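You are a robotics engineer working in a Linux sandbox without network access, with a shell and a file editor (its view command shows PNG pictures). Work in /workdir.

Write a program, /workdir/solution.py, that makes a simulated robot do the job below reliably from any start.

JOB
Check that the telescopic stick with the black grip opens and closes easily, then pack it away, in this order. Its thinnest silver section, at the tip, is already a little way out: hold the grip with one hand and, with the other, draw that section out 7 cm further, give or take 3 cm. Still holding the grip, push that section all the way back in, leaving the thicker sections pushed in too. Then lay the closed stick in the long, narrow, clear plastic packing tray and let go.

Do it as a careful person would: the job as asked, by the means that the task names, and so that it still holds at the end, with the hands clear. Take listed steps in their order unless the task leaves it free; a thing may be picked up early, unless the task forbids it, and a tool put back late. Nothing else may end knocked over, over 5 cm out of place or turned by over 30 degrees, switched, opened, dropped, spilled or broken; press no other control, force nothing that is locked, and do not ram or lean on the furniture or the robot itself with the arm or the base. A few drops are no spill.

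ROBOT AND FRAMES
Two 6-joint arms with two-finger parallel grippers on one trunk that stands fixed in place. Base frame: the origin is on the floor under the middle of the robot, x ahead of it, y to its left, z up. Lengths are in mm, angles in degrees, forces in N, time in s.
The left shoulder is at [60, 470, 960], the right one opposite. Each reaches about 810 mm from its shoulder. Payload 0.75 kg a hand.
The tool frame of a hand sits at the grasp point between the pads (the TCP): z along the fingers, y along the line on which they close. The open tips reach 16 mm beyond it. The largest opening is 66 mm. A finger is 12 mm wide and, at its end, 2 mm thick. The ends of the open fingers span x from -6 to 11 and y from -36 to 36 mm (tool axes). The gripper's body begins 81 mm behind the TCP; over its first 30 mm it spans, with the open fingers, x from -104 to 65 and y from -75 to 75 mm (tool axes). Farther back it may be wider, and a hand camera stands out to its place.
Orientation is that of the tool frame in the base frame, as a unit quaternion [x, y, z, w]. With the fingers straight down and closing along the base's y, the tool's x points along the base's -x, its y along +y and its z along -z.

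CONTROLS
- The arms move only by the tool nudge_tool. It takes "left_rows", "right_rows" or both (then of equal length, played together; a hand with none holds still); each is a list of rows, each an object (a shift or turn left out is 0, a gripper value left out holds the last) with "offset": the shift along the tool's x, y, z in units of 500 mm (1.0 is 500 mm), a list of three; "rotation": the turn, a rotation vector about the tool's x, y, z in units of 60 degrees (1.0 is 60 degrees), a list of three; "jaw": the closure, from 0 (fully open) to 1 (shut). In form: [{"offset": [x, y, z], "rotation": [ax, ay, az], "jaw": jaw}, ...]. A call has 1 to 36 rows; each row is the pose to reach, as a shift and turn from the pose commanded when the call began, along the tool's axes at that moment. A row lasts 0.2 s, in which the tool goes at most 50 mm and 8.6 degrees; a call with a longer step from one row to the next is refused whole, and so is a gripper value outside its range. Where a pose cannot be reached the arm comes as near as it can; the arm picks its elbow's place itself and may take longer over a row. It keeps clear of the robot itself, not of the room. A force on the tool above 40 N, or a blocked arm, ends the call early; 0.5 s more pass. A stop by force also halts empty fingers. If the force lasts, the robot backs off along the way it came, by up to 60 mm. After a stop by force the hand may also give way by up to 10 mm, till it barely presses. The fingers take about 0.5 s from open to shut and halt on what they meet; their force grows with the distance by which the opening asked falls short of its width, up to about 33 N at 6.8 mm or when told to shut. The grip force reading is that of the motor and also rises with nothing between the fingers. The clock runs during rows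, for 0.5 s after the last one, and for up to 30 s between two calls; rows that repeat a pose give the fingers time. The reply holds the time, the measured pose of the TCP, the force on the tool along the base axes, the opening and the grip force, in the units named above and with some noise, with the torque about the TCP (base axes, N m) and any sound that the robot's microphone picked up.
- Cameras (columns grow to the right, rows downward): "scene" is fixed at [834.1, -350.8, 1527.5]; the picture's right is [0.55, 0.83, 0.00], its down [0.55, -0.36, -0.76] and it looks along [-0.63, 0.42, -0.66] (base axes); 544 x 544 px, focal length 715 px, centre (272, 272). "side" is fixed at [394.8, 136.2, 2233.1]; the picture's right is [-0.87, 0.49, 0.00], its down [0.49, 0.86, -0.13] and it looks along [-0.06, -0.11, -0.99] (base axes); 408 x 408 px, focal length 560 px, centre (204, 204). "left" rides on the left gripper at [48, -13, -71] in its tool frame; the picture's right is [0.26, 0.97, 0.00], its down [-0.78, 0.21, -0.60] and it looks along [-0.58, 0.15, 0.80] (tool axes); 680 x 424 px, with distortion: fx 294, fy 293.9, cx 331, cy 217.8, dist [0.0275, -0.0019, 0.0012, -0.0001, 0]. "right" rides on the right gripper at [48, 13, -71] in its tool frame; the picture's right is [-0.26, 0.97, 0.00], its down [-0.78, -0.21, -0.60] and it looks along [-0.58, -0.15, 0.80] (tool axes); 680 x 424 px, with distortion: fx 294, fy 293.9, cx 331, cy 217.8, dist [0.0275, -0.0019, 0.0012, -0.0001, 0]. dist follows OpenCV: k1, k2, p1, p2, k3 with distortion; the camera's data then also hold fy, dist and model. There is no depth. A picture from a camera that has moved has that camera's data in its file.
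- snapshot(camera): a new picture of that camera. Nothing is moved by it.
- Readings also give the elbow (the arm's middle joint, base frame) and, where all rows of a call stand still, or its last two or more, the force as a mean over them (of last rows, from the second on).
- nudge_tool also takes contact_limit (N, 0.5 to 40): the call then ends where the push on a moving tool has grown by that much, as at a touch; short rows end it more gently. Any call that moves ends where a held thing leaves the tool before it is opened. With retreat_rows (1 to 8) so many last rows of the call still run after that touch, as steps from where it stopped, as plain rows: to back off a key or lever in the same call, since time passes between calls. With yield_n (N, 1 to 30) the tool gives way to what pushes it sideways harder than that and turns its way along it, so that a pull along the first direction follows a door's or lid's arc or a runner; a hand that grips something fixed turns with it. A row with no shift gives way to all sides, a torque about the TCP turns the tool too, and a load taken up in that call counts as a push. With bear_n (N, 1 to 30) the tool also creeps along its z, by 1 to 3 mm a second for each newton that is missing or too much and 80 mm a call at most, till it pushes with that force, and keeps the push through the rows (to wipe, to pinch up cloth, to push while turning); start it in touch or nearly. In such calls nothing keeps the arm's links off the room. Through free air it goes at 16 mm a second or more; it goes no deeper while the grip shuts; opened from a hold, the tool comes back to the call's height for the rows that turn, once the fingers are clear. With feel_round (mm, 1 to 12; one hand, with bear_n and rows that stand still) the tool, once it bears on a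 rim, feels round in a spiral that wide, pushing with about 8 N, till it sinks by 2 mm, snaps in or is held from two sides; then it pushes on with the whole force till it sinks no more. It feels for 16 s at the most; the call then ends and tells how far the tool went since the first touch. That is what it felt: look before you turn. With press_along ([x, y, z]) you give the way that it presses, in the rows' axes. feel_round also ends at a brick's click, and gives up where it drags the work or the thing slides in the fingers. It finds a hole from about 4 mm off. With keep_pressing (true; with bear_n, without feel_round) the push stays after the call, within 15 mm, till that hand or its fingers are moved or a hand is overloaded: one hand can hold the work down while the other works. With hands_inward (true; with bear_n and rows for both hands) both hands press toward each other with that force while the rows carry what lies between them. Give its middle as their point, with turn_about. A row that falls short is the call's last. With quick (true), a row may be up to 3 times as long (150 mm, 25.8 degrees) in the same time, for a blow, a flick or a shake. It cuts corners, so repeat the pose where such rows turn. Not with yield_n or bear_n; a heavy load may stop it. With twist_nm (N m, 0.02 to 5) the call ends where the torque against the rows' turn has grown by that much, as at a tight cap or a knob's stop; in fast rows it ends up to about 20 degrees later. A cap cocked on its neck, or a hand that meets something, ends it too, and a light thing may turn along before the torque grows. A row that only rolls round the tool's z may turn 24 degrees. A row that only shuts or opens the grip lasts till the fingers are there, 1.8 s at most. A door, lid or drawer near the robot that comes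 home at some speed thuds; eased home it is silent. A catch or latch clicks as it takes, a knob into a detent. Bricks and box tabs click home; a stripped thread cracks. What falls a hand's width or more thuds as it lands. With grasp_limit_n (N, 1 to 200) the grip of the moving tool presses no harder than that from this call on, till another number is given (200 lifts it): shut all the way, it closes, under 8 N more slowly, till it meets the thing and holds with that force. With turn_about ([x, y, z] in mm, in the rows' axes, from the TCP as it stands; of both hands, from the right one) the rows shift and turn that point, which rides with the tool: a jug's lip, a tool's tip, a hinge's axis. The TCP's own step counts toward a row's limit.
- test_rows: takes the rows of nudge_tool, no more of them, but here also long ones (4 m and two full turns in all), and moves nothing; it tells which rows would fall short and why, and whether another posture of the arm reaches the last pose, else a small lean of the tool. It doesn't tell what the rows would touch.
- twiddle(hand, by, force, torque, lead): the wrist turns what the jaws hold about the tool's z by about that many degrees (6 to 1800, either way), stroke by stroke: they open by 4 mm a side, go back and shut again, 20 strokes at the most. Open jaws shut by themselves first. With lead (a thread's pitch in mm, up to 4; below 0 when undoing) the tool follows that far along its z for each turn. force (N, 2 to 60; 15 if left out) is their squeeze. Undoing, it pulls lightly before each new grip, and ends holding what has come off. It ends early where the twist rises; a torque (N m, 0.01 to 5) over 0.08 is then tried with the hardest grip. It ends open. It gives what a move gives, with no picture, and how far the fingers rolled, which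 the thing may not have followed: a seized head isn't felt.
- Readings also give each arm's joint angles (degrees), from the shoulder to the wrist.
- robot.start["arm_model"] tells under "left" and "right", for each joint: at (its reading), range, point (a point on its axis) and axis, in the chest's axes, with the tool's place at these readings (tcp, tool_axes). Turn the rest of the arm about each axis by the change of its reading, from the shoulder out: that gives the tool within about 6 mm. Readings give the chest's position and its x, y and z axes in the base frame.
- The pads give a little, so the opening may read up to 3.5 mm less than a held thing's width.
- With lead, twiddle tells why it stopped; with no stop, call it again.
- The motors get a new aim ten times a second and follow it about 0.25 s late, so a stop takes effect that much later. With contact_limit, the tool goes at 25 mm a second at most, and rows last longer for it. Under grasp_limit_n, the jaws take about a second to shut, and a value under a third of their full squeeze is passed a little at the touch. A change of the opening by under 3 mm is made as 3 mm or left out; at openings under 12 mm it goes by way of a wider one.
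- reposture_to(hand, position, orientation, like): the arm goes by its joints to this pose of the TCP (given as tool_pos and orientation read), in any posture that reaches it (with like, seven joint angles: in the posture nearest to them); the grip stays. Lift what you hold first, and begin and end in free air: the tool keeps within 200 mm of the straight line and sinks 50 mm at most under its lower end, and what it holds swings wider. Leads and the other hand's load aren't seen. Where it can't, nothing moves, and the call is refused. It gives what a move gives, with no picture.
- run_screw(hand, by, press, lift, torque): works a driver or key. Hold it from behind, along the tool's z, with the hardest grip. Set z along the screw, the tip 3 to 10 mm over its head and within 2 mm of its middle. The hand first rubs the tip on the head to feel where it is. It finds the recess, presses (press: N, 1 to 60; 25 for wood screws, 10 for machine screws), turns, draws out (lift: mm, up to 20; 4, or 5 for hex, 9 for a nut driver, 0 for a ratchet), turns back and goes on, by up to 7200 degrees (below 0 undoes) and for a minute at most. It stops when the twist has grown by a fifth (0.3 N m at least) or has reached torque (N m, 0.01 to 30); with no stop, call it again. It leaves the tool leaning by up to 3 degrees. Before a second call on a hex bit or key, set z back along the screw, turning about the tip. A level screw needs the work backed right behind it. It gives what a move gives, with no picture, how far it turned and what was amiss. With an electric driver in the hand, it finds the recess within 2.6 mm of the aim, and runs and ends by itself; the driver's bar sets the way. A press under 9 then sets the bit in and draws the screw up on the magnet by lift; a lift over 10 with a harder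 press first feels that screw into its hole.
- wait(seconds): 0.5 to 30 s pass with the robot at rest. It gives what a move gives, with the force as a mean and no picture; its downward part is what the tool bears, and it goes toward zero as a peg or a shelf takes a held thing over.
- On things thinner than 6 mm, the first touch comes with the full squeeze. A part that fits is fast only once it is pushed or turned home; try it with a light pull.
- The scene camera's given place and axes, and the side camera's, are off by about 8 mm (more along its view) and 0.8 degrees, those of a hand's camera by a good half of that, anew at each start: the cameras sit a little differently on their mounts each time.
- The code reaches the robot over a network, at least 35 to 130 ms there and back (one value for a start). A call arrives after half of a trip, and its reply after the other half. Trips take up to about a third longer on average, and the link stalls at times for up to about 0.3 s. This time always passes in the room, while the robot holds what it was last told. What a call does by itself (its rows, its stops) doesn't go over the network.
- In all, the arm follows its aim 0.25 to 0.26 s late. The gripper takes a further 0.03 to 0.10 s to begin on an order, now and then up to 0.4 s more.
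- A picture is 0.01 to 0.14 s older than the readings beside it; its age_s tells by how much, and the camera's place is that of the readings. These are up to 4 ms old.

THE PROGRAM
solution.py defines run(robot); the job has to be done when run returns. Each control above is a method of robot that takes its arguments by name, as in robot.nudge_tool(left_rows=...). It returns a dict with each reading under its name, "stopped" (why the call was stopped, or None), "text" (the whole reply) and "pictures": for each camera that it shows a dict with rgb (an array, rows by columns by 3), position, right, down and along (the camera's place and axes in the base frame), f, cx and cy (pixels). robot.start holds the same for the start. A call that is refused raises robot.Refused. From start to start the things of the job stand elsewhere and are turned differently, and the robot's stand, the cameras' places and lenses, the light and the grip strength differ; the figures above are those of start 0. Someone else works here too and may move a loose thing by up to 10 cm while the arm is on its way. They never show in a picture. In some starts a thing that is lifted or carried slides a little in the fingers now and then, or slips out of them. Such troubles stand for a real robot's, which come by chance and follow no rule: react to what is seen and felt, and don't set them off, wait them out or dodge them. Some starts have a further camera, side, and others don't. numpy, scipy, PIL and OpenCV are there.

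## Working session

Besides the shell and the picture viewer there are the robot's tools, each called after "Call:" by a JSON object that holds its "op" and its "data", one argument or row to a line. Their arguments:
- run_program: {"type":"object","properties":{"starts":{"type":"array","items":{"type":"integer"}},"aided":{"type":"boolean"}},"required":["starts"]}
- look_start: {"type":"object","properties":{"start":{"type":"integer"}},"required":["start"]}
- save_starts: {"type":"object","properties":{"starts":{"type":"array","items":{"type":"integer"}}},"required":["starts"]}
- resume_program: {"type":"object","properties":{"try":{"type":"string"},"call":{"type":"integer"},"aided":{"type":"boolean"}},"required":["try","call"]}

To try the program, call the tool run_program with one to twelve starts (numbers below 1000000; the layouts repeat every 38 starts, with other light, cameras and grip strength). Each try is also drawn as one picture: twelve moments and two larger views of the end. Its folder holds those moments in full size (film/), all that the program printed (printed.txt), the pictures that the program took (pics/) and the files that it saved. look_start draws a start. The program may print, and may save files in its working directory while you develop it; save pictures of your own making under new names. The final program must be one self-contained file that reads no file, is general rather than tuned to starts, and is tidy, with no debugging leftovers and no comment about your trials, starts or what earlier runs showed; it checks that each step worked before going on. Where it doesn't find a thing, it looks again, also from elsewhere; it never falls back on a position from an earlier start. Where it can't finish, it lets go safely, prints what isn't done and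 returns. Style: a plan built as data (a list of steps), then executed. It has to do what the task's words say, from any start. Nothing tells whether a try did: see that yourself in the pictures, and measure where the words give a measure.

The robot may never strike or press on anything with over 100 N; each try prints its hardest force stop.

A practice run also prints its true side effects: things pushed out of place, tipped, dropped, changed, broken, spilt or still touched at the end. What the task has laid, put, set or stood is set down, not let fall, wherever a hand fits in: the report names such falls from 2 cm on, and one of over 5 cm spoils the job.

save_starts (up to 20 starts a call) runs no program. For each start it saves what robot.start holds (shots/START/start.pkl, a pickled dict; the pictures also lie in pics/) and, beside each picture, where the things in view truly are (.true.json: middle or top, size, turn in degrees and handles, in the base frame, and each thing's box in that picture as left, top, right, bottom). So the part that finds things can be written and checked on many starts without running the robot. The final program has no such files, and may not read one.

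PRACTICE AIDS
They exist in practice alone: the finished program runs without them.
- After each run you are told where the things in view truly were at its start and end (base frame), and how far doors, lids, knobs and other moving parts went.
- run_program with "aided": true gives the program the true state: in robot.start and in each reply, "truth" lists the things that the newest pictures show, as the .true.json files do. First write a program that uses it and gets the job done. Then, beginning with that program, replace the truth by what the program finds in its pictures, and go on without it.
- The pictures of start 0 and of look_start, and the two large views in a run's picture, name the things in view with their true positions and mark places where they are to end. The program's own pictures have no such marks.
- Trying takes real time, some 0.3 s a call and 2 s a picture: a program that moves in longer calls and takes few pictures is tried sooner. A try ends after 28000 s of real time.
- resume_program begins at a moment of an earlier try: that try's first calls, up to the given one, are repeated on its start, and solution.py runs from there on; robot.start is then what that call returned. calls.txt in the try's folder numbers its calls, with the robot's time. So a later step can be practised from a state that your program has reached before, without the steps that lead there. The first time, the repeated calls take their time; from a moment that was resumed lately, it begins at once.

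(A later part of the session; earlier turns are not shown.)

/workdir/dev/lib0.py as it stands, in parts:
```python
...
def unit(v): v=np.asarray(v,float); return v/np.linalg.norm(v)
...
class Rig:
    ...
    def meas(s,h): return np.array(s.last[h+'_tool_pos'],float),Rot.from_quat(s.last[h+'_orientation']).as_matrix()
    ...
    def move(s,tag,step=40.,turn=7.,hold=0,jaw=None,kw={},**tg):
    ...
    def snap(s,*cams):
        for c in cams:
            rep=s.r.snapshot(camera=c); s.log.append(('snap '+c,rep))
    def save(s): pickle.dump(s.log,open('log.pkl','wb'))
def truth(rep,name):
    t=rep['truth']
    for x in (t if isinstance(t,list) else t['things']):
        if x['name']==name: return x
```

Call:
{"op": "run_program", "data": {
  "starts": [8],
  "aided": true
}}

```text
start 8: the program ran to its end; ended at 14 s after 21 calls; force stops 0; side effects: stick is still touched; picture: runs/003_start8/film.png
truly, at the start (base frame, mm): telescopic stick middle [456.0, 189.0, 940.0], turned -79.0 degrees; stick tip section middle [442.0, 113.0, 940.0], slid to 35.0 (shut 0.0, open 218.0); clear packing tray middle [542.0, 72.0, 937.0], turned 89.0 degrees; stick fourth section middle [452.0, 168.0, 940.0], slid to 0.0 (shut 0.0, open 218.0); stick third section middle [453.0, 172.0, 940.0], slid to 0.0 (shut 0.0, open 218.0); stick second section middle [454.0, 176.0, 940.0], slid to 0.0 (shut 0.0, open 218.0); stick first section middle [454.0, 180.0, 940.0], slid to 0.0 (shut 0.0, open 218.0); wrist cord middle [546.0, 331.0, 932.0]; zip case lid middle [512.0, 406.0, 945.0], turned to 167.3 degrees (shut 0.0, open 178.0); lid pocket cord middle [516.0, 407.0, 950.0]; white charging lead middle [495.0, 425.0, 940.0]; lid pocket cord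 middle [532.0, 409.0, 950.0]; lid pocket cord middle [545.0, 410.0, 950.0]; quick start card middle [546.0, 410.0, 943.0], turned 95.0 degrees; lid pocket cord middle [558.0, 411.0, 950.0]; small white plug middle [553.0, 421.0, 944.0], turned 95.0 degrees
truly, at the end (base frame, mm): telescopic stick middle [458.0, 189.0, 961.0], turned -66.0 degrees; stick tip section middle [452.0, 113.0, 958.0], slid to 35.0 (shut 0.0, open 218.0); clear packing tray middle [542.0, 72.0, 937.0], turned 89.0 degrees; stick first section middle [457.0, 180.0, 961.0], slid to 0.1 (shut 0.0, open 218.0); stick second section middle [457.0, 176.0, 961.0], slid to 0.0 (shut 0.0, open 218.0); stick third section middle [457.0, 172.0, 961.0], slid to 0.0 (shut 0.0, open 218.0); stick fourth section middle [456.0, 168.0, 960.0], slid to 0.0 (shut 0.0, open 218.0); wrist cord middle [526.0, 328.0, 938.0]; zip case lid middle [512.0, 406.0, 945.0], turned to 167.3 degrees (shut 0.0, open 178.0); lid pocket cord middle [516.0, 407.0, 950.0]; lid pocket cord middle [532.0, 409.0, 950.0]; lid pocket cord middle [545.0, 410.0, 950.0]; white charging lead middle [495.0, 425.0, 940.0]; quick start card middle [546.0, 410.0, 943.0], turned 95.0 degrees; lid pocket cord middle [558.0, 411.0, 950.0]; small white plug middle [553.0, 421.0, 944.0], turned 95.0 degrees
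truly, parts that move: stick tip section slides from 0 (shut) to 218 (open) mm: 35 at the start, 35 to 35 on the way, 35 at the end; stick fourth section slides from 0 (shut) to 218 (open) mm: 0 at the start, 0 to 0 on the way, 0 at the end; stick third section slides from 0 (shut) to 218 (open) mm: 0 at the start, 0 to 0 on the way, 0 at the end; stick second section slides from 0 (shut) to 218 (open) mm: 0 at the start, 0 to 0 on the way, 0 at the end; stick first section slides from 0 (shut) to 218 (open) mm: 0 at the start, 0 to 0.1 on the way, 0.1 at the end; zip case lid turns from 0 (shut) to 178 (open) degrees: 167.3 at the start, 167.3 to 167.3 on the way, 167.3 at the end
e, as far along as the tool got pics=[]
   l p=[462.9 226.8 947.8] e=[-0.6 -1.5 12.8] er=[-0.4 -0.4  0.1] F=[-12.    6.4  -4.5] w=66.1 g=0.1 q=[ 31.   23.9  78.2   0.2  77.5 -69.8]
   r p=[419.8  -7.3 995.7] e=[ 0.8 -2.3  5.7] er=[-0.1  0.  -0.3] F=[-5.8 -5.3 -3.2] w=66.1 g=0.0 q=[ 47.   29.7  64.5  17.6  61.  -37.3]
time_s: 8.1
left_tool_pos: [462.9, 226.8, 947.8]
left_orientation: [0.77, 0.638, 0.0, 0.005]
left_ft_force: [-12.0, 6.4, -4.5]
left_wrist_torque: [-0.14, -0.3, 0.01]
left_gripper_width: 66.1
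left_grasp_force: 0.1
left_joint angles: [31.0, 23.9, 0.0, 78.2, 0.2, 77.5, -69.8]
left_elbow: [210.9, 378.9, 1210.2]
right_tool_pos: [419.8, -7.3, 995.7]
right_orientation: [-0.614, 0.746, 0.164, 0.199]
right_ft_force: [-5.8, -5.3, -3.2]
right_wrist_torque: [0.23, -0.24, -0.1]
right_gripper_width: 66.1
right_grasp_force: 0.0
right_joint angles: [47.0, 29.7, 0.0, 64.5, 17.6, 61.0, -37.3]
right_elbow: [197.0, -324.2, 1191.0]
left joints allow a turn about the tool's z of: [100.0, -240.0]
chest position: [-0.0, 0.0, 960.1]
chest axes: [[1.0, 0.0, 0.0], [0.0, 1.0, 0.0], [0.0, 0.0, 1.0]]
stopped in row 11 (left hand): the force on the tool changed by as much as was asked; the commanded pose now lies on the row's line, as far along as the tool got
still t=9.3 stop=None pics=[]
   l p=[461.9 227.2 949.7] e=[-1.6 -1.1 14.7] er=[-0.1  0.2  0.1] F=[-15.5   8.8  -4.9] w=66.1 g=0.0 q=[ 31.   23.9  77.9   0.2  78.3 -69.8]
   r p=[419.8  -7.3 995.9] e=[ 0.8 -2.3  5.9] er=[-0.1  0.  -0.3] F=[-7.6 -8.3 -4.3] w=66.1 g=0.1 q=[ 47.   29.7  64.5  17.6  61.1 -37.3]
up 10 t=10.5 stop=None pics=[]
   l p=[461.7 227.8 955.2] e=[-1.8 -0.5 10.2] er=[0.  0.5 0.1] F=[-12.2   6.   -6.2] w=66.1 g=0.1 q=[ 31.   23.9  76.7   0.2  79.9 -69.8]
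   r p=[419.9  -7.2 996. ] e=[ 0.9 -2.2  6. ] er=[-0.1 -0.  -0.1] F=[-6.6 -6.8 -3.7] w=66.1 g=0.2 q=[ 47.   29.7  64.5  17.6  61.1 -37.3]
shut t=12.1 stop=None pics=[]
   l p=[461.5 227.8 956.9] e=[-2.  -0.5 11.9] er=[-0.   0.6 -0.2] F=[-12.8   8.1   0.6] w=20.0 g=30.9 q=[ 31.   23.9  76.4   0.2  80.3 -70.1]
   r p=[419.9  -7.2 996.2] e=[ 0.9 -2.2  6.2] er=[-0.1 -0.  -0.1] F=[-5.9 -6.4 -2.4] w=66.1 g=0.1 q=[ 47.   29.7  64.4  17.6  61.1 -37.3]
up 30 t=13.4 stop=None pics=[]
   l p=[462.  227.7 979. ] e=[-1.5 -0.6  4. ] er=[ 0.6  1.4 -0.2] F=[ -9.8   4.8 -10. ] w=20.0 g=31.0 q=[ 31.   23.9  72.    0.2  85.6 -70.1]
   r p=[419.9  -7.1 996.4] e=[ 0.9 -2.1  6.4] er=[-0.1 -0.  -0.1] F=[-5.4 -4.  -2.5] w=66.1 g=0.0 q=[ 47.   29.7  64.4  17.6  61.1 -37.3]
```

```bash
cd /workdir/runs/003_start8 && ls . pics film; head -c 3800 printed.txt; cat calls.txt | cut -c1-200
```

```text
.:
calls.txt
film
film.png
log.pkl
pics
printed.txt
solution.py

film:
00_0s.png
01_4s.png
02_4s.png
03_5s.png
04_5s.png
05_8s.png
06_8s.png
07_12s.png
08_12s.png
09_14s.png
10_14s.png
11_14s.png

pics:
000_left.json
000_left.png
000_right.json
000_right.png
000_scene.json
000_scene.png
000_side.json
000_side.png
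002_left.json
002_left.png
003_right.json
003_right.png
004_scene.json
004_scene.png
006_left.json
006_left.png
007_right.json
007_right.png
008_scene.json
008_scene.png
010_left.json
010_left.png
011_scene.json
011_scene.png
015_left.json
015_left.png
016_right.json
016_right.png
017_scene.json
017_scene.png
019_left.json
019_left.png
020_right.json
020_right.png
021_scene.json
021_scene.png
over t=3.6 stop=None pics=[]
   l p=[ 459.8  228.8 1051.3] e=[-3.7  0.5  1.3] er=[-0.1  0.2  0.2] F=[-18.6  11.9  -8.1] w=66.1 g=0.1 q=[ 31.   22.5  60.4   0.2  97.2 -69.5]
   r p=[ 406.2  -65.8 1057. ] e=[-1.6 -1.9  7. ] er=[ 0.5 -0.1 -0.3] F=[-4.7 -2.3  1.6] w=66.1 g=0.1 q=[ 45.3  23.6  60.2  11.3  79.3 -34.2]
time_s: 3.6
left_tool_pos: [459.8, 228.8, 1051.3]
left_orientation: [0.769, 0.639, -0.002, -0.001]
left_ft_force: [-18.6, 11.9, -8.1]
left_wrist_torque: [0.26, 0.34, 0.02]
left_gripper_width: 66.1
left_grasp_force: 0.1
left_joint angles: [31.0, 22.5, 0.0, 60.4, 0.2, 97.2, -69.5]
left_elbow: [206.1, 382.2, 1213.9]
right_tool_pos: [406.2, -65.8, 1057.0]
right_orientation: [-0.625, 0.76, 0.113, 0.137]
right_ft_force: [-4.7, -2.3, 1.6]
right_wrist_torque: [-0.3, 0.14, 0.04]
right_gripper_width: 66.1
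right_grasp_force: 0.1
right_joint angles: [45.3, 23.6, 0.0, 60.2, 11.3, 79.3, -34.2]
right_elbow: [182.9, -346.0, 1210.9]
left joints allow a turn about the tool's z of: [100.0, -240.0]
right joints allow a turn about the tool's z of: [210.0, -140.0]
chest position: [-0.0, 0.0, 960.1]
chest axes: [[1.0, 0.0, 0.0], [0.0, 1.0, 0.0], [0.0, 0.0, 1.0]]
['stopped', 'text', 'time_s', 'left_tool_pos', 'left_orientation', 'left_ft_force', 'left_wrist_torque', 'left_gripper_width', 'left_grasp_force', 'left_joint angles', 'left_elbow', 'right_tool_pos', 'right_orientation', 'right_ft_force', 'right_wrist_torque', 'right_gripper_width', 'right_grasp_force', 'right_joint angles', 'right_elbow', "left joints allow a turn about the tool's z of", "right joints allow a turn about the tool's z of", 'chest position', 'chest axes', 'truth', 'pictures']
taken ['stopped', 'text', 'taken', 'truth', 'pictures']
low t=4.9 stop=None pics=[]
   l p=[463.8 226.5 996.5] e=[ 0.3 -1.8  6.5] er=[-0.5 -0.5  0.1] F=[ 3.1 -2.3  7.4] w=66.1 g=0.0 q=[ 31.   22.5  71.    0.2  85.8 -69.7]
   r p=[420.4  -7.8 997.5] e=[ 1.4 -2.8  7.5] er=[ 0.  -0.2 -0.2] F=[-1.6 -1.9  2.7] w=66.1 g=0.2 q=[ 46.9  29.5  64.5  17.5  61.  -37.3]
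touch t=8.1 stop=stopped in row 11 (left hand): the force on the tool changed by as much as was asked; the commanded pose now lies on the row's line, as far along as the tool got pics=[]
   l p=[462.9 226.8 947.8] e=[-0.6 -1.5 12.8] er=[-0.4 -0.4  0.1] F=[-12.    6.4  -4.5] w=66.1 g=0.1 q=[ 31.   23.9  78.2   0.2  77.5 -69.8]
   r p=[419.8  -7.3 995.7] e=[ 0.8 -2.3  5.7] er=[-0.1  0.  -0.3] F=[-5.8 -5.3 -3.2] w=66.1 g=0.0 q=[ 47.   29.7  64.5  17.6  61.  -37.3]
time_s: 8.1
left_tool_pos: [462.9, 226.8, 947.8]
left_orientation: [0.77, 0.638, 0.0, 0.005]
left_ft_force: [-12.0, 6.4, -4.5]
left_wrist_torque: [-0.14, -0.3, 0.01]
left_gripper_width: 66.1
left_grasp_force: 0.1
left_joint angles: [31.0, 23.9, 0.0, 78.2, 0.2, 77.5, -69.8]
left_elbow: [210.9, 378.9, 1210.2]
right_tool_pos: [419.8, -7.3, 995.7]
right_orientation: [-0.614, 0.746, 0.164, 0.199]
right_ft_force: [-5.8, -5.3, -3.2]
right_wrist_torque: [0.23, -0.24, -0.1]
right_gripper_width: 66.1
right_grasp_force: 0.0
right_joint angles: [47.0, 29.7, 0.0, 64.5, 17.6, 61.0, -37.3]
right_elbow: [197.0, -324.2, 1191.0]
left joints allow a turn about the tool's z of: [100.0, -240.0]
chest position: [-0.0, 0.0, 960.1]
chest axes: [[1.0, 0.0, 0.0], [0.0, 1.0, 0.0], [0.0, 0.0, 1.0]]
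stopped in row 11 (left hand): the force on the tool changed by as much as was asked; the commanded pose now lies on the row's line, as far along as the tool got
still t=9.3 stop=None pics=[]
   l p=[461.9 227.2 949.7] e=[-1.6 -1.1 14.7] er=[-0.1  0.2  0.1] F=[-15.5   8.8  -4.9] w=66.1 g=0.0 q=[ 31.   23.9  77.9   0.2  78.3 -69.8]
   r p=[419.8  -7.3 995.9] e=[ 0.8 -2.3  5.9] er=[-0.1  0.  -0.3] F=[-7.6 -8.3 -4.3] w=66.1 g=0.1 q=[ 47.   29.7  64.5  17.6  61.1 -37.3]
up 10 t=10.5 stop=None pics=[]
   l p=[461.7 227.8 955.2] e1 3.6 s nudge_tool
2 3.6 s snapshot
3 3.7 s snapshot
4 3.7 s snapshot
5 4.9 s nudge_tool
6 4.9 s snapshot
7 5.0 s snapshot
8 5.0 s snapshot
9 8.1 s nudge_tool
10 8.1 s snapshot
11 8.2 s snapshot
12 9.3 s nudge_tool
13 10.5 s nudge_tool
14 12.1 s nudge_tool
15 12.1 s snapshot
16 12.2 s snapshot
17 12.2 s snapshot
18 13.4 s nudge_tool
19 13.4 s snapshot
20 13.5 s snapshot
21 13.5 s snapshot
```

View /workdir/runs/003_start8/film.png

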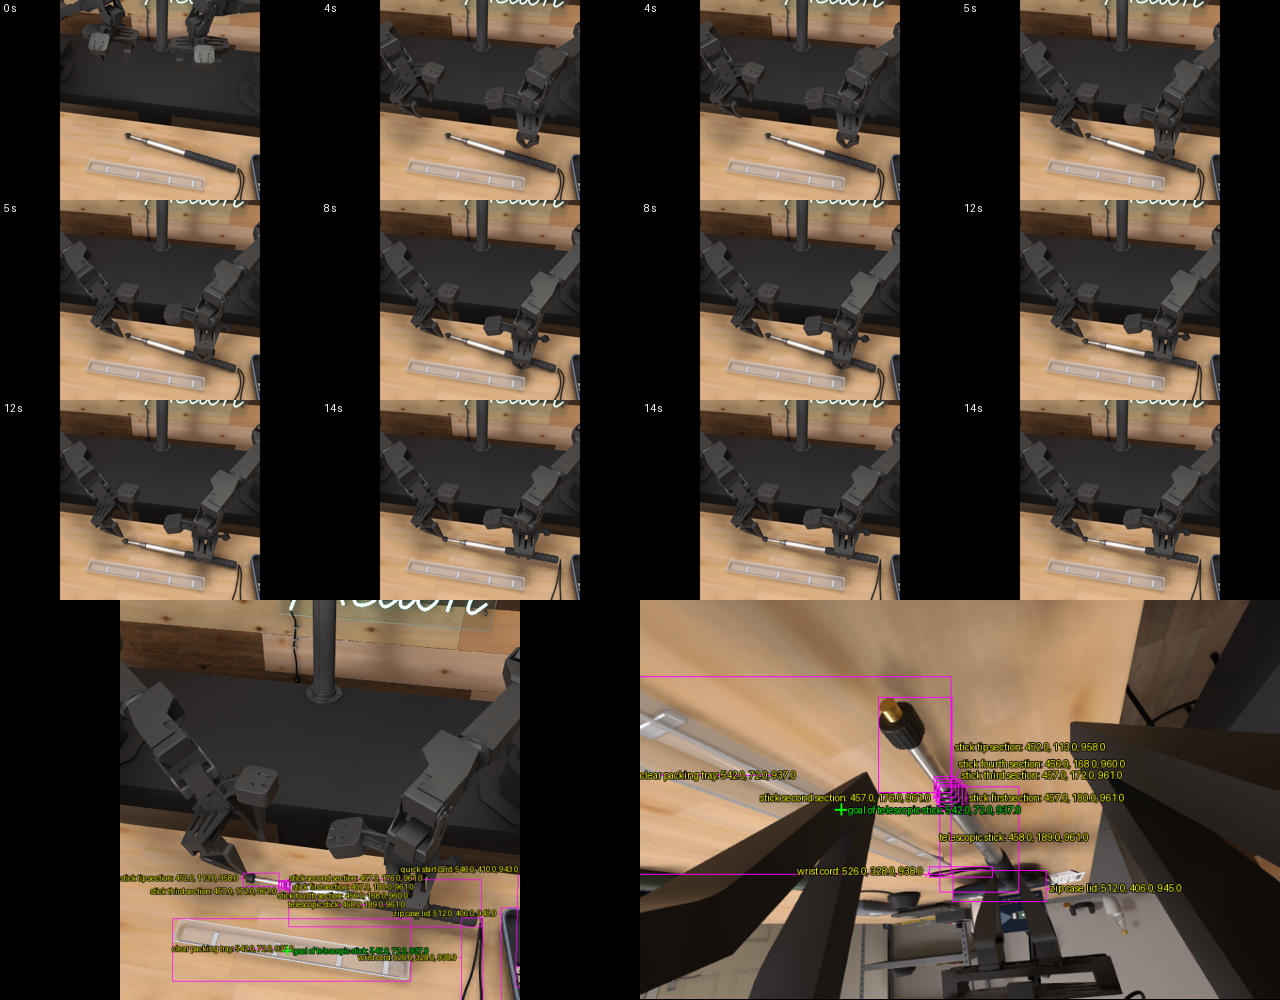

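```bash
cd /workdir && cat > dev/mont.py <<'E'
import sys
from PIL import Image, ImageDraw
out,cols,scale=sys.argv[1],int(sys.argv[2]),float(sys.argv[3]); fs=sys.argv[4:]
ims=[Image.open(f).convert('RGB') for f in fs]
ims=[i.resize((int(i.width*scale),int(i.height*scale)),Image.LANCZOS) for i in ims]
w=max(i.width for i in ims);h=max(i.height for i in ims)
M=Image.new('RGB',(w*cols,h*((len(ims)+cols-1)//cols)))
for k,(i,f) in enumerate(zip(ims,fs)):
    ImageDraw.Draw(i).text((2,2),'/'.join(f.split('/')[-3:]).replace('/pics',''),fill=(255,255,0)); M.paste(i,((k%cols)*w,(k//cols)*h))
M.save(out)
E
P=runs/003_start8/pics; python3 dev/mont.py /tmp/a.png 2 1 $P/002_left.png $P/003_right.png $P/006_left.png $P/007_right.png $P/010_left.png $P/019_left.png
```

```text
(no output)
```

View /tmp/a.png

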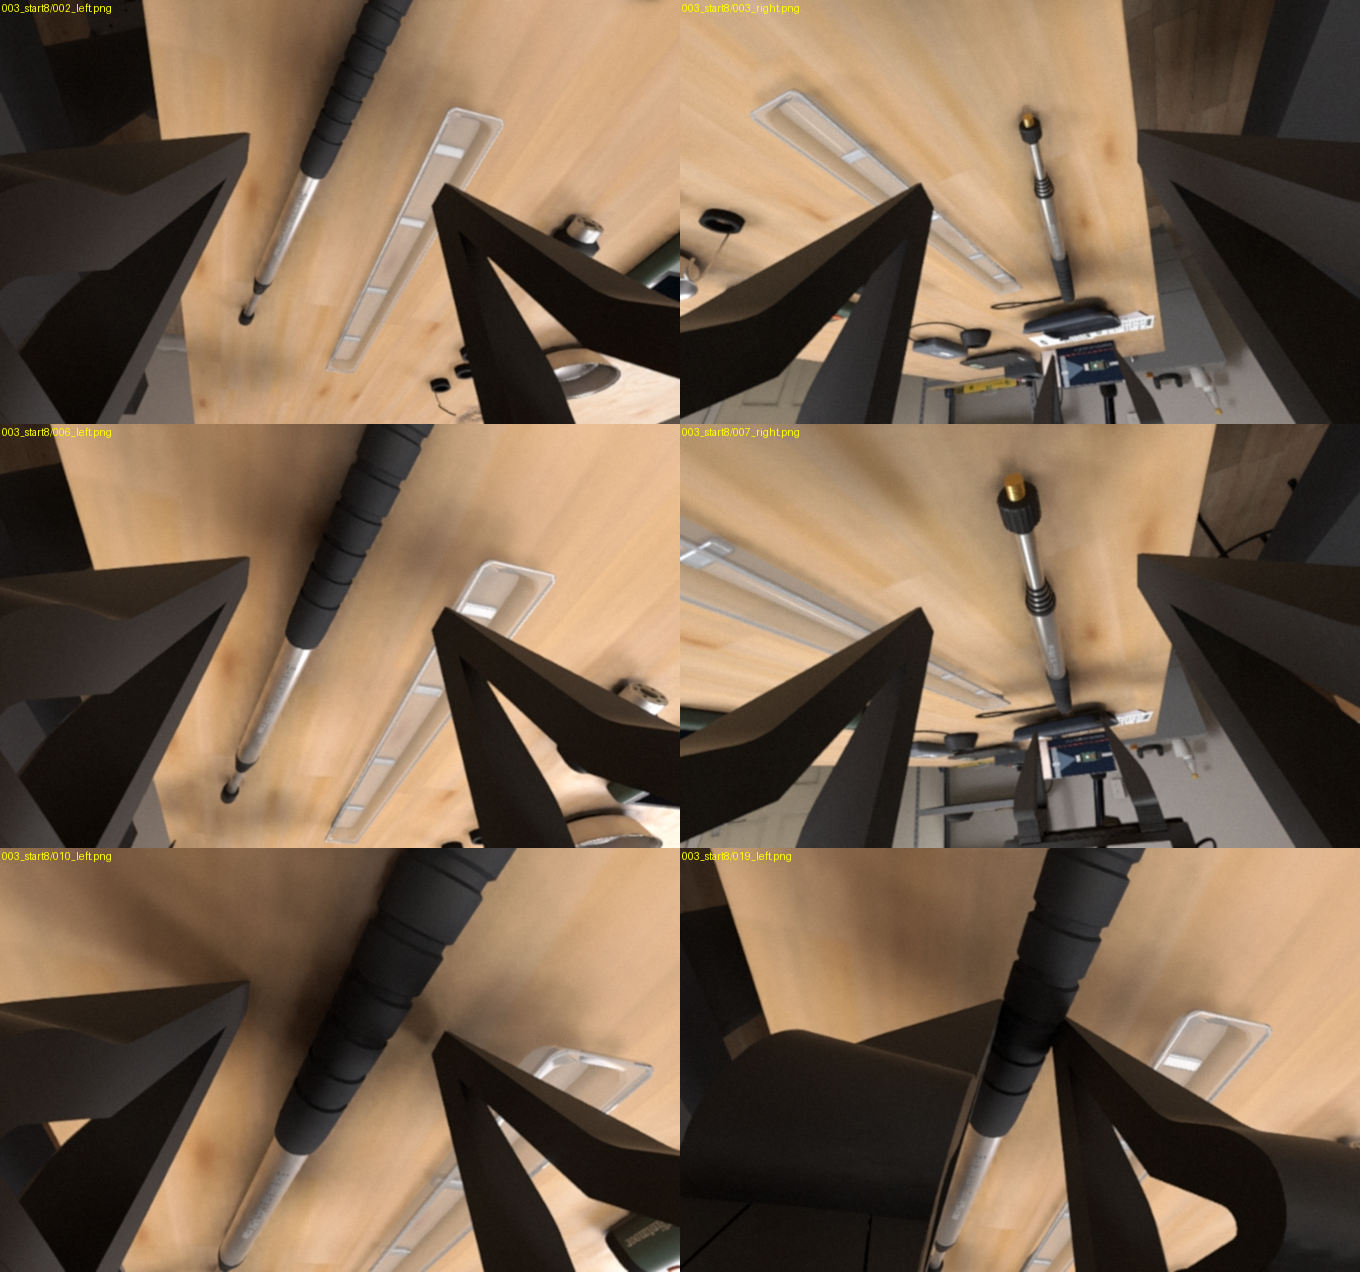

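```bash
cd /workdir
python3 - <<'E'
from PIL import Image, ImageDraw
crops=[(19,(310,110,544,344)),(21,(330,110,544,324)),(28,(330,60,544,274)),(10,(290,200,544,544)),(12,(290,0,490,200)),(26,(230,150,480,450))]
M=Image.new('RGB',(1590,1100))
for k,(s,b) in enumerate(crops):
    im=Image.open(f'shots/{s}/pics/000_scene.png').convert('RGB').crop(b); sc=520/max(im.size)
    im=im.point(lambda v:int(255*(v/255)**0.6)).resize((int(im.width*sc),int(im.height*sc)),Image.LANCZOS); d=ImageDraw.Draw(im)
    for x in range((b[0]+19)//20*20,b[2],20): d.line([((x-b[0])*sc,0),((x-b[0])*sc,6)],fill=(0,255,0)); d.text(((x-b[0])*sc-8,7),str(x),fill=(0,255,0))
    for y in range((b[1]+19)//20*20,b[3],20): d.line([(0,(y-b[1])*sc),(6,(y-b[1])*sc)],fill=(0,255,0)); d.text((8,(y-b[1])*sc-5),str(y),fill=(0,255,0))
    M.paste(im,((k%3)*530,(k//3)*550))
M.save('/tmp/a.png')
E
python3 - <<'E'
import json,glob
seen=set()
for s in (19,21,26,10,28):
  T={}
  for f in glob.glob(f'/workdir/shots/{s}/pics/*.true.json'):
    for t in json.load(open(f))['things']:
        if any(w in t['name'] for w in('mic','boom','foam')) and t['name'] not in seen:
            seen.add(t['name']); print(s,t)
E
```

```text
19 {'name': 'microphone lead', 'centre': [355.0, 565.0, 1211.0], 'corners': [[357.0, 629.0, 1327.0], [350.0, 462.0, 1175.0], [369.0, 479.0, 1157.0], [357.0, 629.0, 1327.0]], 'top_z': 1349.0}
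19 {'name': 'microphone bracket', 'centre': [301.0, 491.0, 1335.0], 'handles': [[300.0, 467.0, 1317.0]], 'moves': 'turns', 'axis': [0.84, -0.54, 0.0], 'pivot': [305.0, 549.0, 1368.0], 'now': 0.0, 'shut_open': [0.0, -25.0]}
19 {'name': 'boom lock knob', 'centre': [326.0, 541.0, 1367.0], 'handles': [[327.0, 540.0, 1367.0]], 'moves': 'turns', 'axis': [0.84, -0.54, 0.0], 'pivot': [321.0, 544.0, 1367.0], 'now': 0.0, 'shut_open': [0.0, 120.0]}
19 {'name': 'microphone', 'centre': [286.0, 412.0, 1254.0], 'handles': [[310.0, 430.0, 1225.0]], 'moves': 'turns', 'axis': [0.24, 0.72, 0.65], 'pivot': [279.0, 406.0, 1262.0], 'now': 0.0, 'shut_open': [0.0, 25.0], 'box': [384, 394, 396, 408]}
19 {'name': 'foam windscreen', 'centre': [248.0, 382.0, 1300.0], 'size': [74.0, 70.0, 82.0], 'yaw': 72.0, 'tilt': 46, 'foot_top_z': [1236.0, 1363.0], 'box': [395, 367, 408, 408]}
19 {'name': 'upper boom arm', 'centre': [459.0, 791.0, 1347.0], 'handles': [[427.0, 742.0, 1356.0]], 'moves': 'turns', 'axis': [0.84, -0.54, 0.0], 'pivot': [619.0, 1043.0, 1310.0], 'now': 0.0, 'shut_open': [0.0, -30.0]}
```

View /tmp/a.png

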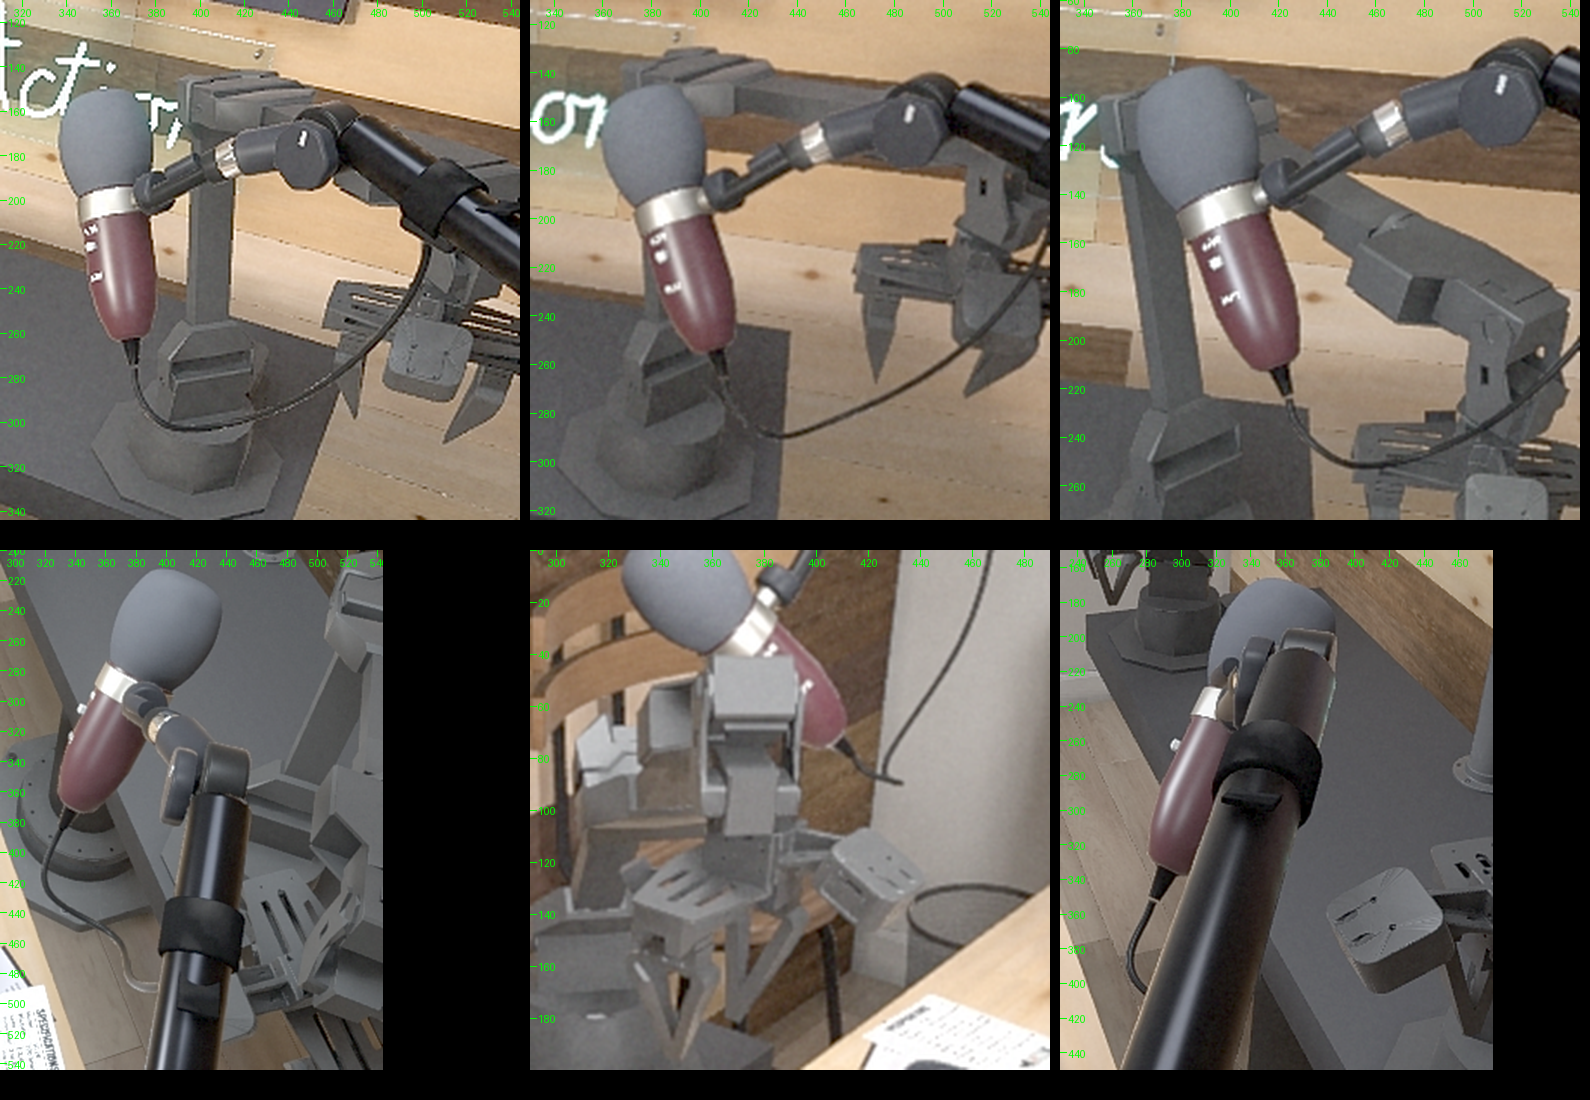

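```bash
cd /workdir && cat > dev/kin.py <<'E'
import numpy as np
from scipy.spatial.transform import Rotation as Rot
def rot(ax,deg): return Rot.from_euler(ax,deg,degrees=True).as_matrix()
TOOL=np.array([[0,0,1.],[0,1,0],[-1,0,0]])
UP,OFF,FORE,HAND=300.,59.55,300.,200.
L1=np.hypot(UP,OFF); BEND=np.degrees(np.arctan2(OFF,UP))
SH={'left':np.array([60,470,960.]),'right':np.array([60,-470,960.])}; SG={'left':-1,'right':1}
def frames(h,q):
    s=SG[h]; A=rot('z',s*q[0]); B=A@rot('y',q[1]); corner=SH[h]+B@[0,0,UP]; el=corner+B@[OFF,0,0]
    C=A@rot('y',q[1]+q[2]-90); wr=el+C[:,0]*FORE; D=C@rot('x',s*q[3]); E=D@rot('y',q[4]); F=E@rot('x',s*q[5])
    return dict(B=B,corner=corner,el=el,C=C,D=D,wr=wr,E=E,R=F@TOOL,p=wr+F[:,0]*HAND)
def fk(h,q): f=frames(h,q); return f['p'],f['R']
def ik(h,p,R):
    s=SG[h]; w=p-R[:,2]*HAND-SH[h]; d=np.linalg.norm(w)
    if d>L1+FORE-.01: return None
    el=np.degrees(np.arctan2(w[2],np.hypot(*w[:2])))
    a=np.degrees(np.arccos((L1**2+d*d-FORE**2)/(2*L1*d))); b=np.degrees(np.arccos((FORE**2+d*d-L1**2)/(2*FORE*d)))
    q1=s*np.degrees(np.arctan2(w[1],w[0])); q2=90-BEND-el-a; q3=90-q2-(el-b)
    M=(rot('z',s*q1)@rot('y',q2+q3-90)).T@R@TOOL.T
    e=Rot.from_matrix(M).as_euler('XYX',degrees=True)
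    return np.array([q1,q2,q3,s*e[0],e[1],s*e[2]])
def box(o,R,lo,hi,step=10):
    ax=[np.linspace(a,b,max(2,int((b-a)/step)+1)) for a,b in zip(lo,hi)]
    P=np.stack(np.meshgrid(*ax,indexing='ij'),-1); m=np.ones(P.shape[:3],bool); m[1:-1,1:-1,1:-1]=False
    return o+P[m]@R.T
def cloud(h,q):
    f=frames(h,q)
    return dict(upper=np.vstack([box(SH[h],f['B'],(-20,-20,0),(20,20,300)),box(f['corner'],f['B'],(-22,-32,-25),(80,32,25))]),
      fore=np.vstack([box(f['el'],f['C'],(-20,-35,-22),(60,35,22)),box(f['el'],f['C'],(60,-18,-18),(150,18,18)),box(f['el'],f['C'],(150,-28,-25),(210,28,50)),box(f['el'],f['D'],(200,-32,-25),(320,32,25))]),
      wrist=box(f['wr'],f['E'],(-15,-32,-22),(75,32,50)),
      hand=np.vstack([box(f['p'],f['R'],(-22,-75,-130),(22,75,-75)),box(f['p'],f['R'],(-104,-22,-135),(-20,22,-75)),box(f['p'],f['R'],(31,-30,-88),(65,30,-54)),box(f['p'],f['R'],(-10,-40,-75),(12,40,16))]))
MIC=[((-212,241,1305),(-202,249,1293),38,'foam'),((-180,266,1266),(-140,297,1217),26,'body'),((-140,297,1217),(-127,307,1201),20,'body'),((-121,312,1194),(-106,324,1175),6,'plug'),
 ((-106,324,1175),(-87,341,1155),3,'lead'),((-87,341,1155),(-90,380,1150),3,'lead'),((-90,380,1150),(-108,440,1205),6,'lead'),((-108,440,1205),(-99,491,1327),6,'lead'),
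 ((-167,296,1285),(-151,411,1368),16,'bracket'),((-151,411,1368),(163,905,1310),24,'boom')]
def clear(q,S,h='left'):
    best=(1e9,None,None); o=np.array([S[0],S[1],0.])
    for part,P in cloud(h,q).items():
        for a,b,r,n in MIC:
            a=np.array(a)+o;b=np.array(b)+o; t=np.clip((P-a)@(b-a)/((b-a)@(b-a)),0,1)
            d=np.linalg.norm(P-a-t[:,None]*(b-a),axis=1).min()-r
            if d<best[0]: best=(round(d),part,n)
    return best
def hold_rot(u,pitch,roll):
    """u: horizontal unit vector along which tool -x looks; roll about u"""
    yaw=np.degrees(np.arctan2(u[1],u[0]))
    return rot('z',yaw)@rot('x',roll)@rot('y',-pitch)@np.diag([-1.,1,-1])
E
cat > dev/t1.py <<'E'
import sys; sys.path.insert(0,'/workdir/dev')
from kin import *; import pickle,os,json,glob
np.set_printoptions(precision=1,suppress=True,linewidth=200)
log=pickle.load(open('/workdir/runs/003_start8/log.pkl','rb'))
for tag,r in log[:6]:
    if 'left_tool_pos' not in r: continue
    for h in('left','right'):
        q=np.array(r[h+'_joint angles'])[[0,1,3,4,5,6]]; p,R=fk(h,q); Rm=Rot.from_quat(r[h+'_orientation']).as_matrix()
        print(tag,h,p-r[h+'_tool_pos'],np.degrees(Rot.from_matrix(R@Rm.T).magnitude()).round(2),ik(h,np.array(r[h+'_tool_pos']),Rm)-q)
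out=[]
for s in sorted(int(d) for d in os.listdir('/workdir/shots')):
    st=pickle.load(open(f'/workdir/shots/{s}/start.pkl','rb'));T={}
    for f in glob.glob(f'/workdir/shots/{s}/pics/*.true.json'):
        for t in json.load(open(f))['things']: T[t['name']]=t
    S=T['telescopic stick']['centre']; q=np.array(st['left_joint angles'])[[0,1,3,4,5,6]]
    out.append((s,S,T['clear packing tray']['centre'],T['clear packing tray']['yaw'],q))
print([(o[0],clear(o[4],o[1])) for o in out])
pickle.dump(out,open('/workdir/dev/layouts.pkl','wb'))
# wall: triangulate the dot of the i / start of 'A' of the neon sign in room frame
def ray(s,px):
    p=pickle.load(open(f'/workdir/shots/{s}/start.pkl','rb'))['pictures']['scene']; S=[o[1] for o in out if o[0]==s][0]
    d=p['along']+p['right']*(px[0]-p['cx'])/p['f']+p['down']*(px[1]-p['cy'])/p['f']; return p['position']-[S[0],S[1],0],d/np.linalg.norm(d)
def tri(obs):
    A=np.zeros((3,3));b=np.zeros(3)
    for s,px in obs:
        o,d=ray(s,px);M=np.eye(3)-np.outer(d,d);A+=M;b+=M@o
    X=np.linalg.solve(A,b);return X,[np.linalg.norm(np.cross(X-ray(s,px)[0],ray(s,px)[1])).round() for s,px in obs]
print('A apex',tri([(19,(304,115)),(21,(266,112)),(28,(233,61)),(23,(264,7)),(31,(310,44)),(35,(305,75))]))
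print('table edge',[ (lambda o,d:o+d*(930-o[2])/d[2])(*ray(s,px)) for s,px in [(28,(0,272)),(28,(300,322)),(8,(0,305)),(8,(543,357))]])
E
python3 dev/t1.py
```

```text
start left [-0.4 -0.3 -0.5] 0.25 [-0.  -0.1 -0.  -0.1 -0.1  0.1]
start right [-0.3 -0.  -0.6] 0.16 [-0.   0.1 -0.4  0.   0.2  0.1]
over left [ 0.3 -0.   0.2] 0.09 [ 0.   0.   0.  -0.   0.1 -0. ]
over right [-0.3  0.1 -1.1] 0.24 [-0.1 -0.  -0.1  0.1  0.   0.1]
low left [ 0.2 -0.  -0.4] 0.08 [ 0.  -0.  -0.  -0.1  0.1  0. ]
low right [0.2 0.1 0.2] 0.08 [-0.  -0.   0.1  0.1 -0.1 -0.1]
[(0, (26, 'upper', 'foam')), (1, (26, 'fore', 'foam')), (2, (34, 'fore', 'foam')), (4, (43, 'fore', 'foam')), (5, (44, 'fore', 'foam')), (6, (72, 'fore', 'foam')), (7, (76, 'fore', 'foam')), (8, (43, 'fore', 'foam')), (10, (10, 'hand', 'lead')), (11, (31, 'fore', 'foam')), (12, (32, 'upper', 'foam')), (13, (70, 'fore', 'foam')), (14, (45, 'fore', 'foam')), (16, (70, 'fore', 'foam')), (17, (118, 'fore', 'foam')), (19, (18, 'hand', 'lead')), (20, (43, 'fore', 'foam')), (21, (4, 'hand', 'lead')), (22, (114, 'fore', 'foam')), (23, (48, 'fore', 'foam')), (24, (31, 'fore', 'foam')), (25, (42, 'fore', 'foam')), (26, (48, 'hand', 'lead')), (28, (-5, 'fore', 'lead')), (29, (85, 'fore', 'foam')), (30, (32, 'fore', 'foam')), (31, (44, 'fore', 'foam')), (32, (45, 'fore', 'foam')), (33, (114, 'fore', 'foam')), (34, (48, 'fore', 'foam')), (35, (36, 'fore', 'foam')), (36, (63, 'upper', 'foam')), (37, (45, 'fore', 'foam')), (39, (35, 'upper', 'foam'))]
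A apex (array([-1089.8,  -260.6,  1027. ]), [np.float64(16.0), np.float64(13.0), np.float64(42.0), np.float64(14.0), np.float64(28.0), np.float64(17.0)])
table edge [array([-141.8, -511. ,  930. ]), array([-113. ,  128.8,  930. ]), array([-100.2, -447.8,  930. ]), array([-128.7,  217.3,  930. ])]
```

```bash
cd /workdir
cat > dev/t2.py <<'E'
import sys; sys.path.insert(0,'/workdir/dev')
from kin import *; import pickle
np.set_printoptions(precision=0,suppress=True,linewidth=200)
u=np.array([-.19,-.98,0]);Z=np.array([0,0,1.])
for S in [(356,188),(406,138),(406,188),(406,238),(456,88),(456,138),(456,188),(456,238),(506,188),(506,238)]:
    print('S',S)
    for a in (30,60):
      row=''
      for th in (-15,0,15):
        for ph in (-30,-15,0,15):
            R=hold_rot(u,th,ph); cs=[]
            for dz in (4,40,90):
                q=ik('left',np.array([*S,940])-u*a+Z*dz,R)
                cs.append(None if q is None else clear(q,S)[0])
                if dz==40 and q is not None: top=frames('left',q)['corner'][2]
            row+=f" {'  -' if None in cs else '%3d'%min(cs)}/{top-1000:3.0f}"
        row+=' |'
      print(' a',a,row)
print(hold_rot(u,15,0)[:,2]*100,hold_rot(u,0,15)[:,2]*100)
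E
python3 dev/t2.py
```

```text
S (356, 188)
 a 30   29/217 -15/238 -15/252 -15/258 |   0/228 -16/247 -21/257 -23/260 | -16/237 -17/252 -26/259 -21/259 |
 a 60    9/225 -17/244 -18/255 -21/260 | -12/233 -16/250 -24/259 -23/260 | -22/240 -23/254 -24/260 -15/259 |
S (406, 138)
 a 30    -/130  27/195   8/225   9/243 |  33/173   5/214   7/239  -5/252 |  -4/197  -4/228 -12/247 -10/256 |
 a 60    -/164   9/208   8/234   2/248 |  10/187   1/222  -4/244  -9/255 | -10/205 -11/233 -23/250  -7/258 |
S (406, 188)
 a 30   62/186  15/220  12/241  13/253 |  30/202   2/231   2/249  -1/258 |   5/215  -1/239  -8/253 -12/259 |
 a 60   40/197   4/227   7/246   5/256 |  15/209   0/236  -4/252  -9/259 |   0/219  -1/242 -10/255 -10/260 |
S (406, 238)
 a 30   52/210  24/235  27/251  27/258 |  28/218  16/242  16/255  15/260 |   9/226   9/246   4/257   5/260 |
 a 60   35/216  19/239  21/253  21/259 |  16/223  12/244   9/256   8/260 |   4/228   4/247  -3/258   2/260 |
S (456, 88)
 a 30    -/260   -/260   -/148  45/205 |   -/205   -/205  39/193  27/226 |   -/226   -/166  15/214   5/237 |
 a 60    -/237   -/237   -/180  42/218 |   -/218   -/129  30/206  11/234 |   -/234  24/182  -4/222   1/242 |
S (456, 138)
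 a 30    -/242   -/242  35/200  38/228 |   -/228   -/174  30/219  17/241 |   -/128  27/198  15/230   4/247 |
 a 60    -/247   -/163  32/212  27/236 |   -/236  30/189  26/226   6/246 |   -/152  22/206   1/235   5/250 |
S (456, 188)
 a 30    -/250  54/187  38/223  41/243 |   -/142  30/204  30/234  21/250 |  43/174  23/216  15/241   6/254 |
 a 60    -/133  37/199  35/230  30/247 |   -/161  25/211  22/239  11/253 |  31/181  22/220   8/243   3/255 |
S (456, 238)
 a 30   96/167  55/211  53/237  52/251 |  68/181  40/221  41/244  35/256 |  43/194  32/227  24/247  20/257 |
 a 60   76/178  45/218  46/241  43/254 |  54/187  35/224  31/246  25/257 |  35/197  28/229  15/248  14/258 |
S (506, 188)
 a 30    -/258   -/258  69/192  71/226 |   -/226   -/124  60/208  45/236 |   -/236   -/171  49/218  27/241 |
 a 60    -/241   -/241  62/202  57/232 |   -/232   -/157  55/215  33/240 |   -/240  51/179  36/222  21/244 |
S (506, 238)
 a 30    -/244   -/164  79/214  77/239 |   -/239  74/180  68/224  55/245 |   -/245  59/193  49/228  37/247 |
 a 60    -/247  81/177  73/220  65/242 |   -/242  64/187  58/227  43/247 |   -/247  54/195  39/230  30/248 |
[ -5. -25. -97.] [ 25.  -5. -97.]
```

```bash
cd /workdir
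cat > dev/e2.py <<'E'
def run(robot):
    g=Rig(robot); out=[]
    try:
        st=truth(robot.start,'telescopic stick'); S=np.array(st['centre']); tip=np.array(truth(robot.start,'stick tip section')['handles'][0])
        tr=truth(robot.start,'clear packing tray'); T=np.array(tr['centre']); v=np.array([np.cos(np.radians(tr['yaw'])),np.sin(np.radians(tr['yaw'])),0]); v*=np.sign(v[1])
        u=unit(tip-S); Z=np.array([0,0,1.]); X=np.array([1.,0,0]); Y=np.array([0,1.,0])
        g.move('ready',left=(np.array([480,200,1030.]),hold_rot(-Y,0,0)),right=(np.array([420,-200,1030.]),hold_rot(Y,15,0)))
        q0={h:ik(h,*g.cmd[h]) for h in SH}
        note=g.note; g.note=lambda tag,rep:(setattr(g,'last',rep),g.log.append((tag,rep)))
        for d in [.4]*6+[-.4]*12+[.4]*8+[0,0,-3,0,0,3,0]:
            for h in SH: q0[h]=q0[h]+d*np.array([1,1,-1,1,1,1])
            g.move('j',**{h:fk(h,q0[h]) for h in SH},hold=1)
            out.append([[q0[h].copy(),ik(h,*g.meas(h))] for h in SH])
        pickle.dump(out,open('joints.pkl','wb')); g.note=note
        for j in (.3,.6,.8,1,0):
            g.move('jaw %s'%j,right=g.cmd['right'],left=g.cmd['left'],hold=4,jaw=dict(left=j,right=j)); g.snap('left','right')
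        g.move('away',left=(np.array([520,280,1030.]),hold_rot(-Y,0,0)))
        for P,dz in ((tip,30),(tip,70)):
            g.move('look',right=(P+X*15+Z*dz-u*20,hold_rot(np.cross(Z,u),-5,0))); g.snap('right')
        for P,dz,th in ((T-v*150,25,0),(T-v*190,25,30),(T-v*200,80,10)):
            g.move('look',right=(P+Z*dz,hold_rot(v,th,0))); g.snap('right')
        g.move('away',right=(np.array([420,-250,1030.]),hold_rot(Y,15,0)))
        for P,dz in ((S-u*100,40),(S,90),(S+u*60,70)):
            g.move('look',left=(P+X*20+Z*dz,hold_rot(np.cross(Z,u),-10,0))); g.snap('left')
        for P,dz in ((T+v*130,30),(T+v*60,110)):
            g.move('look',left=(P+X*0+Z*dz,hold_rot(np.cross(v,Z),10,0))); g.snap('left')
    finally: g.save()
E
cat dev/kin.py dev/lib0.py dev/e2.py > solution.py
```

```text
(no output)
```

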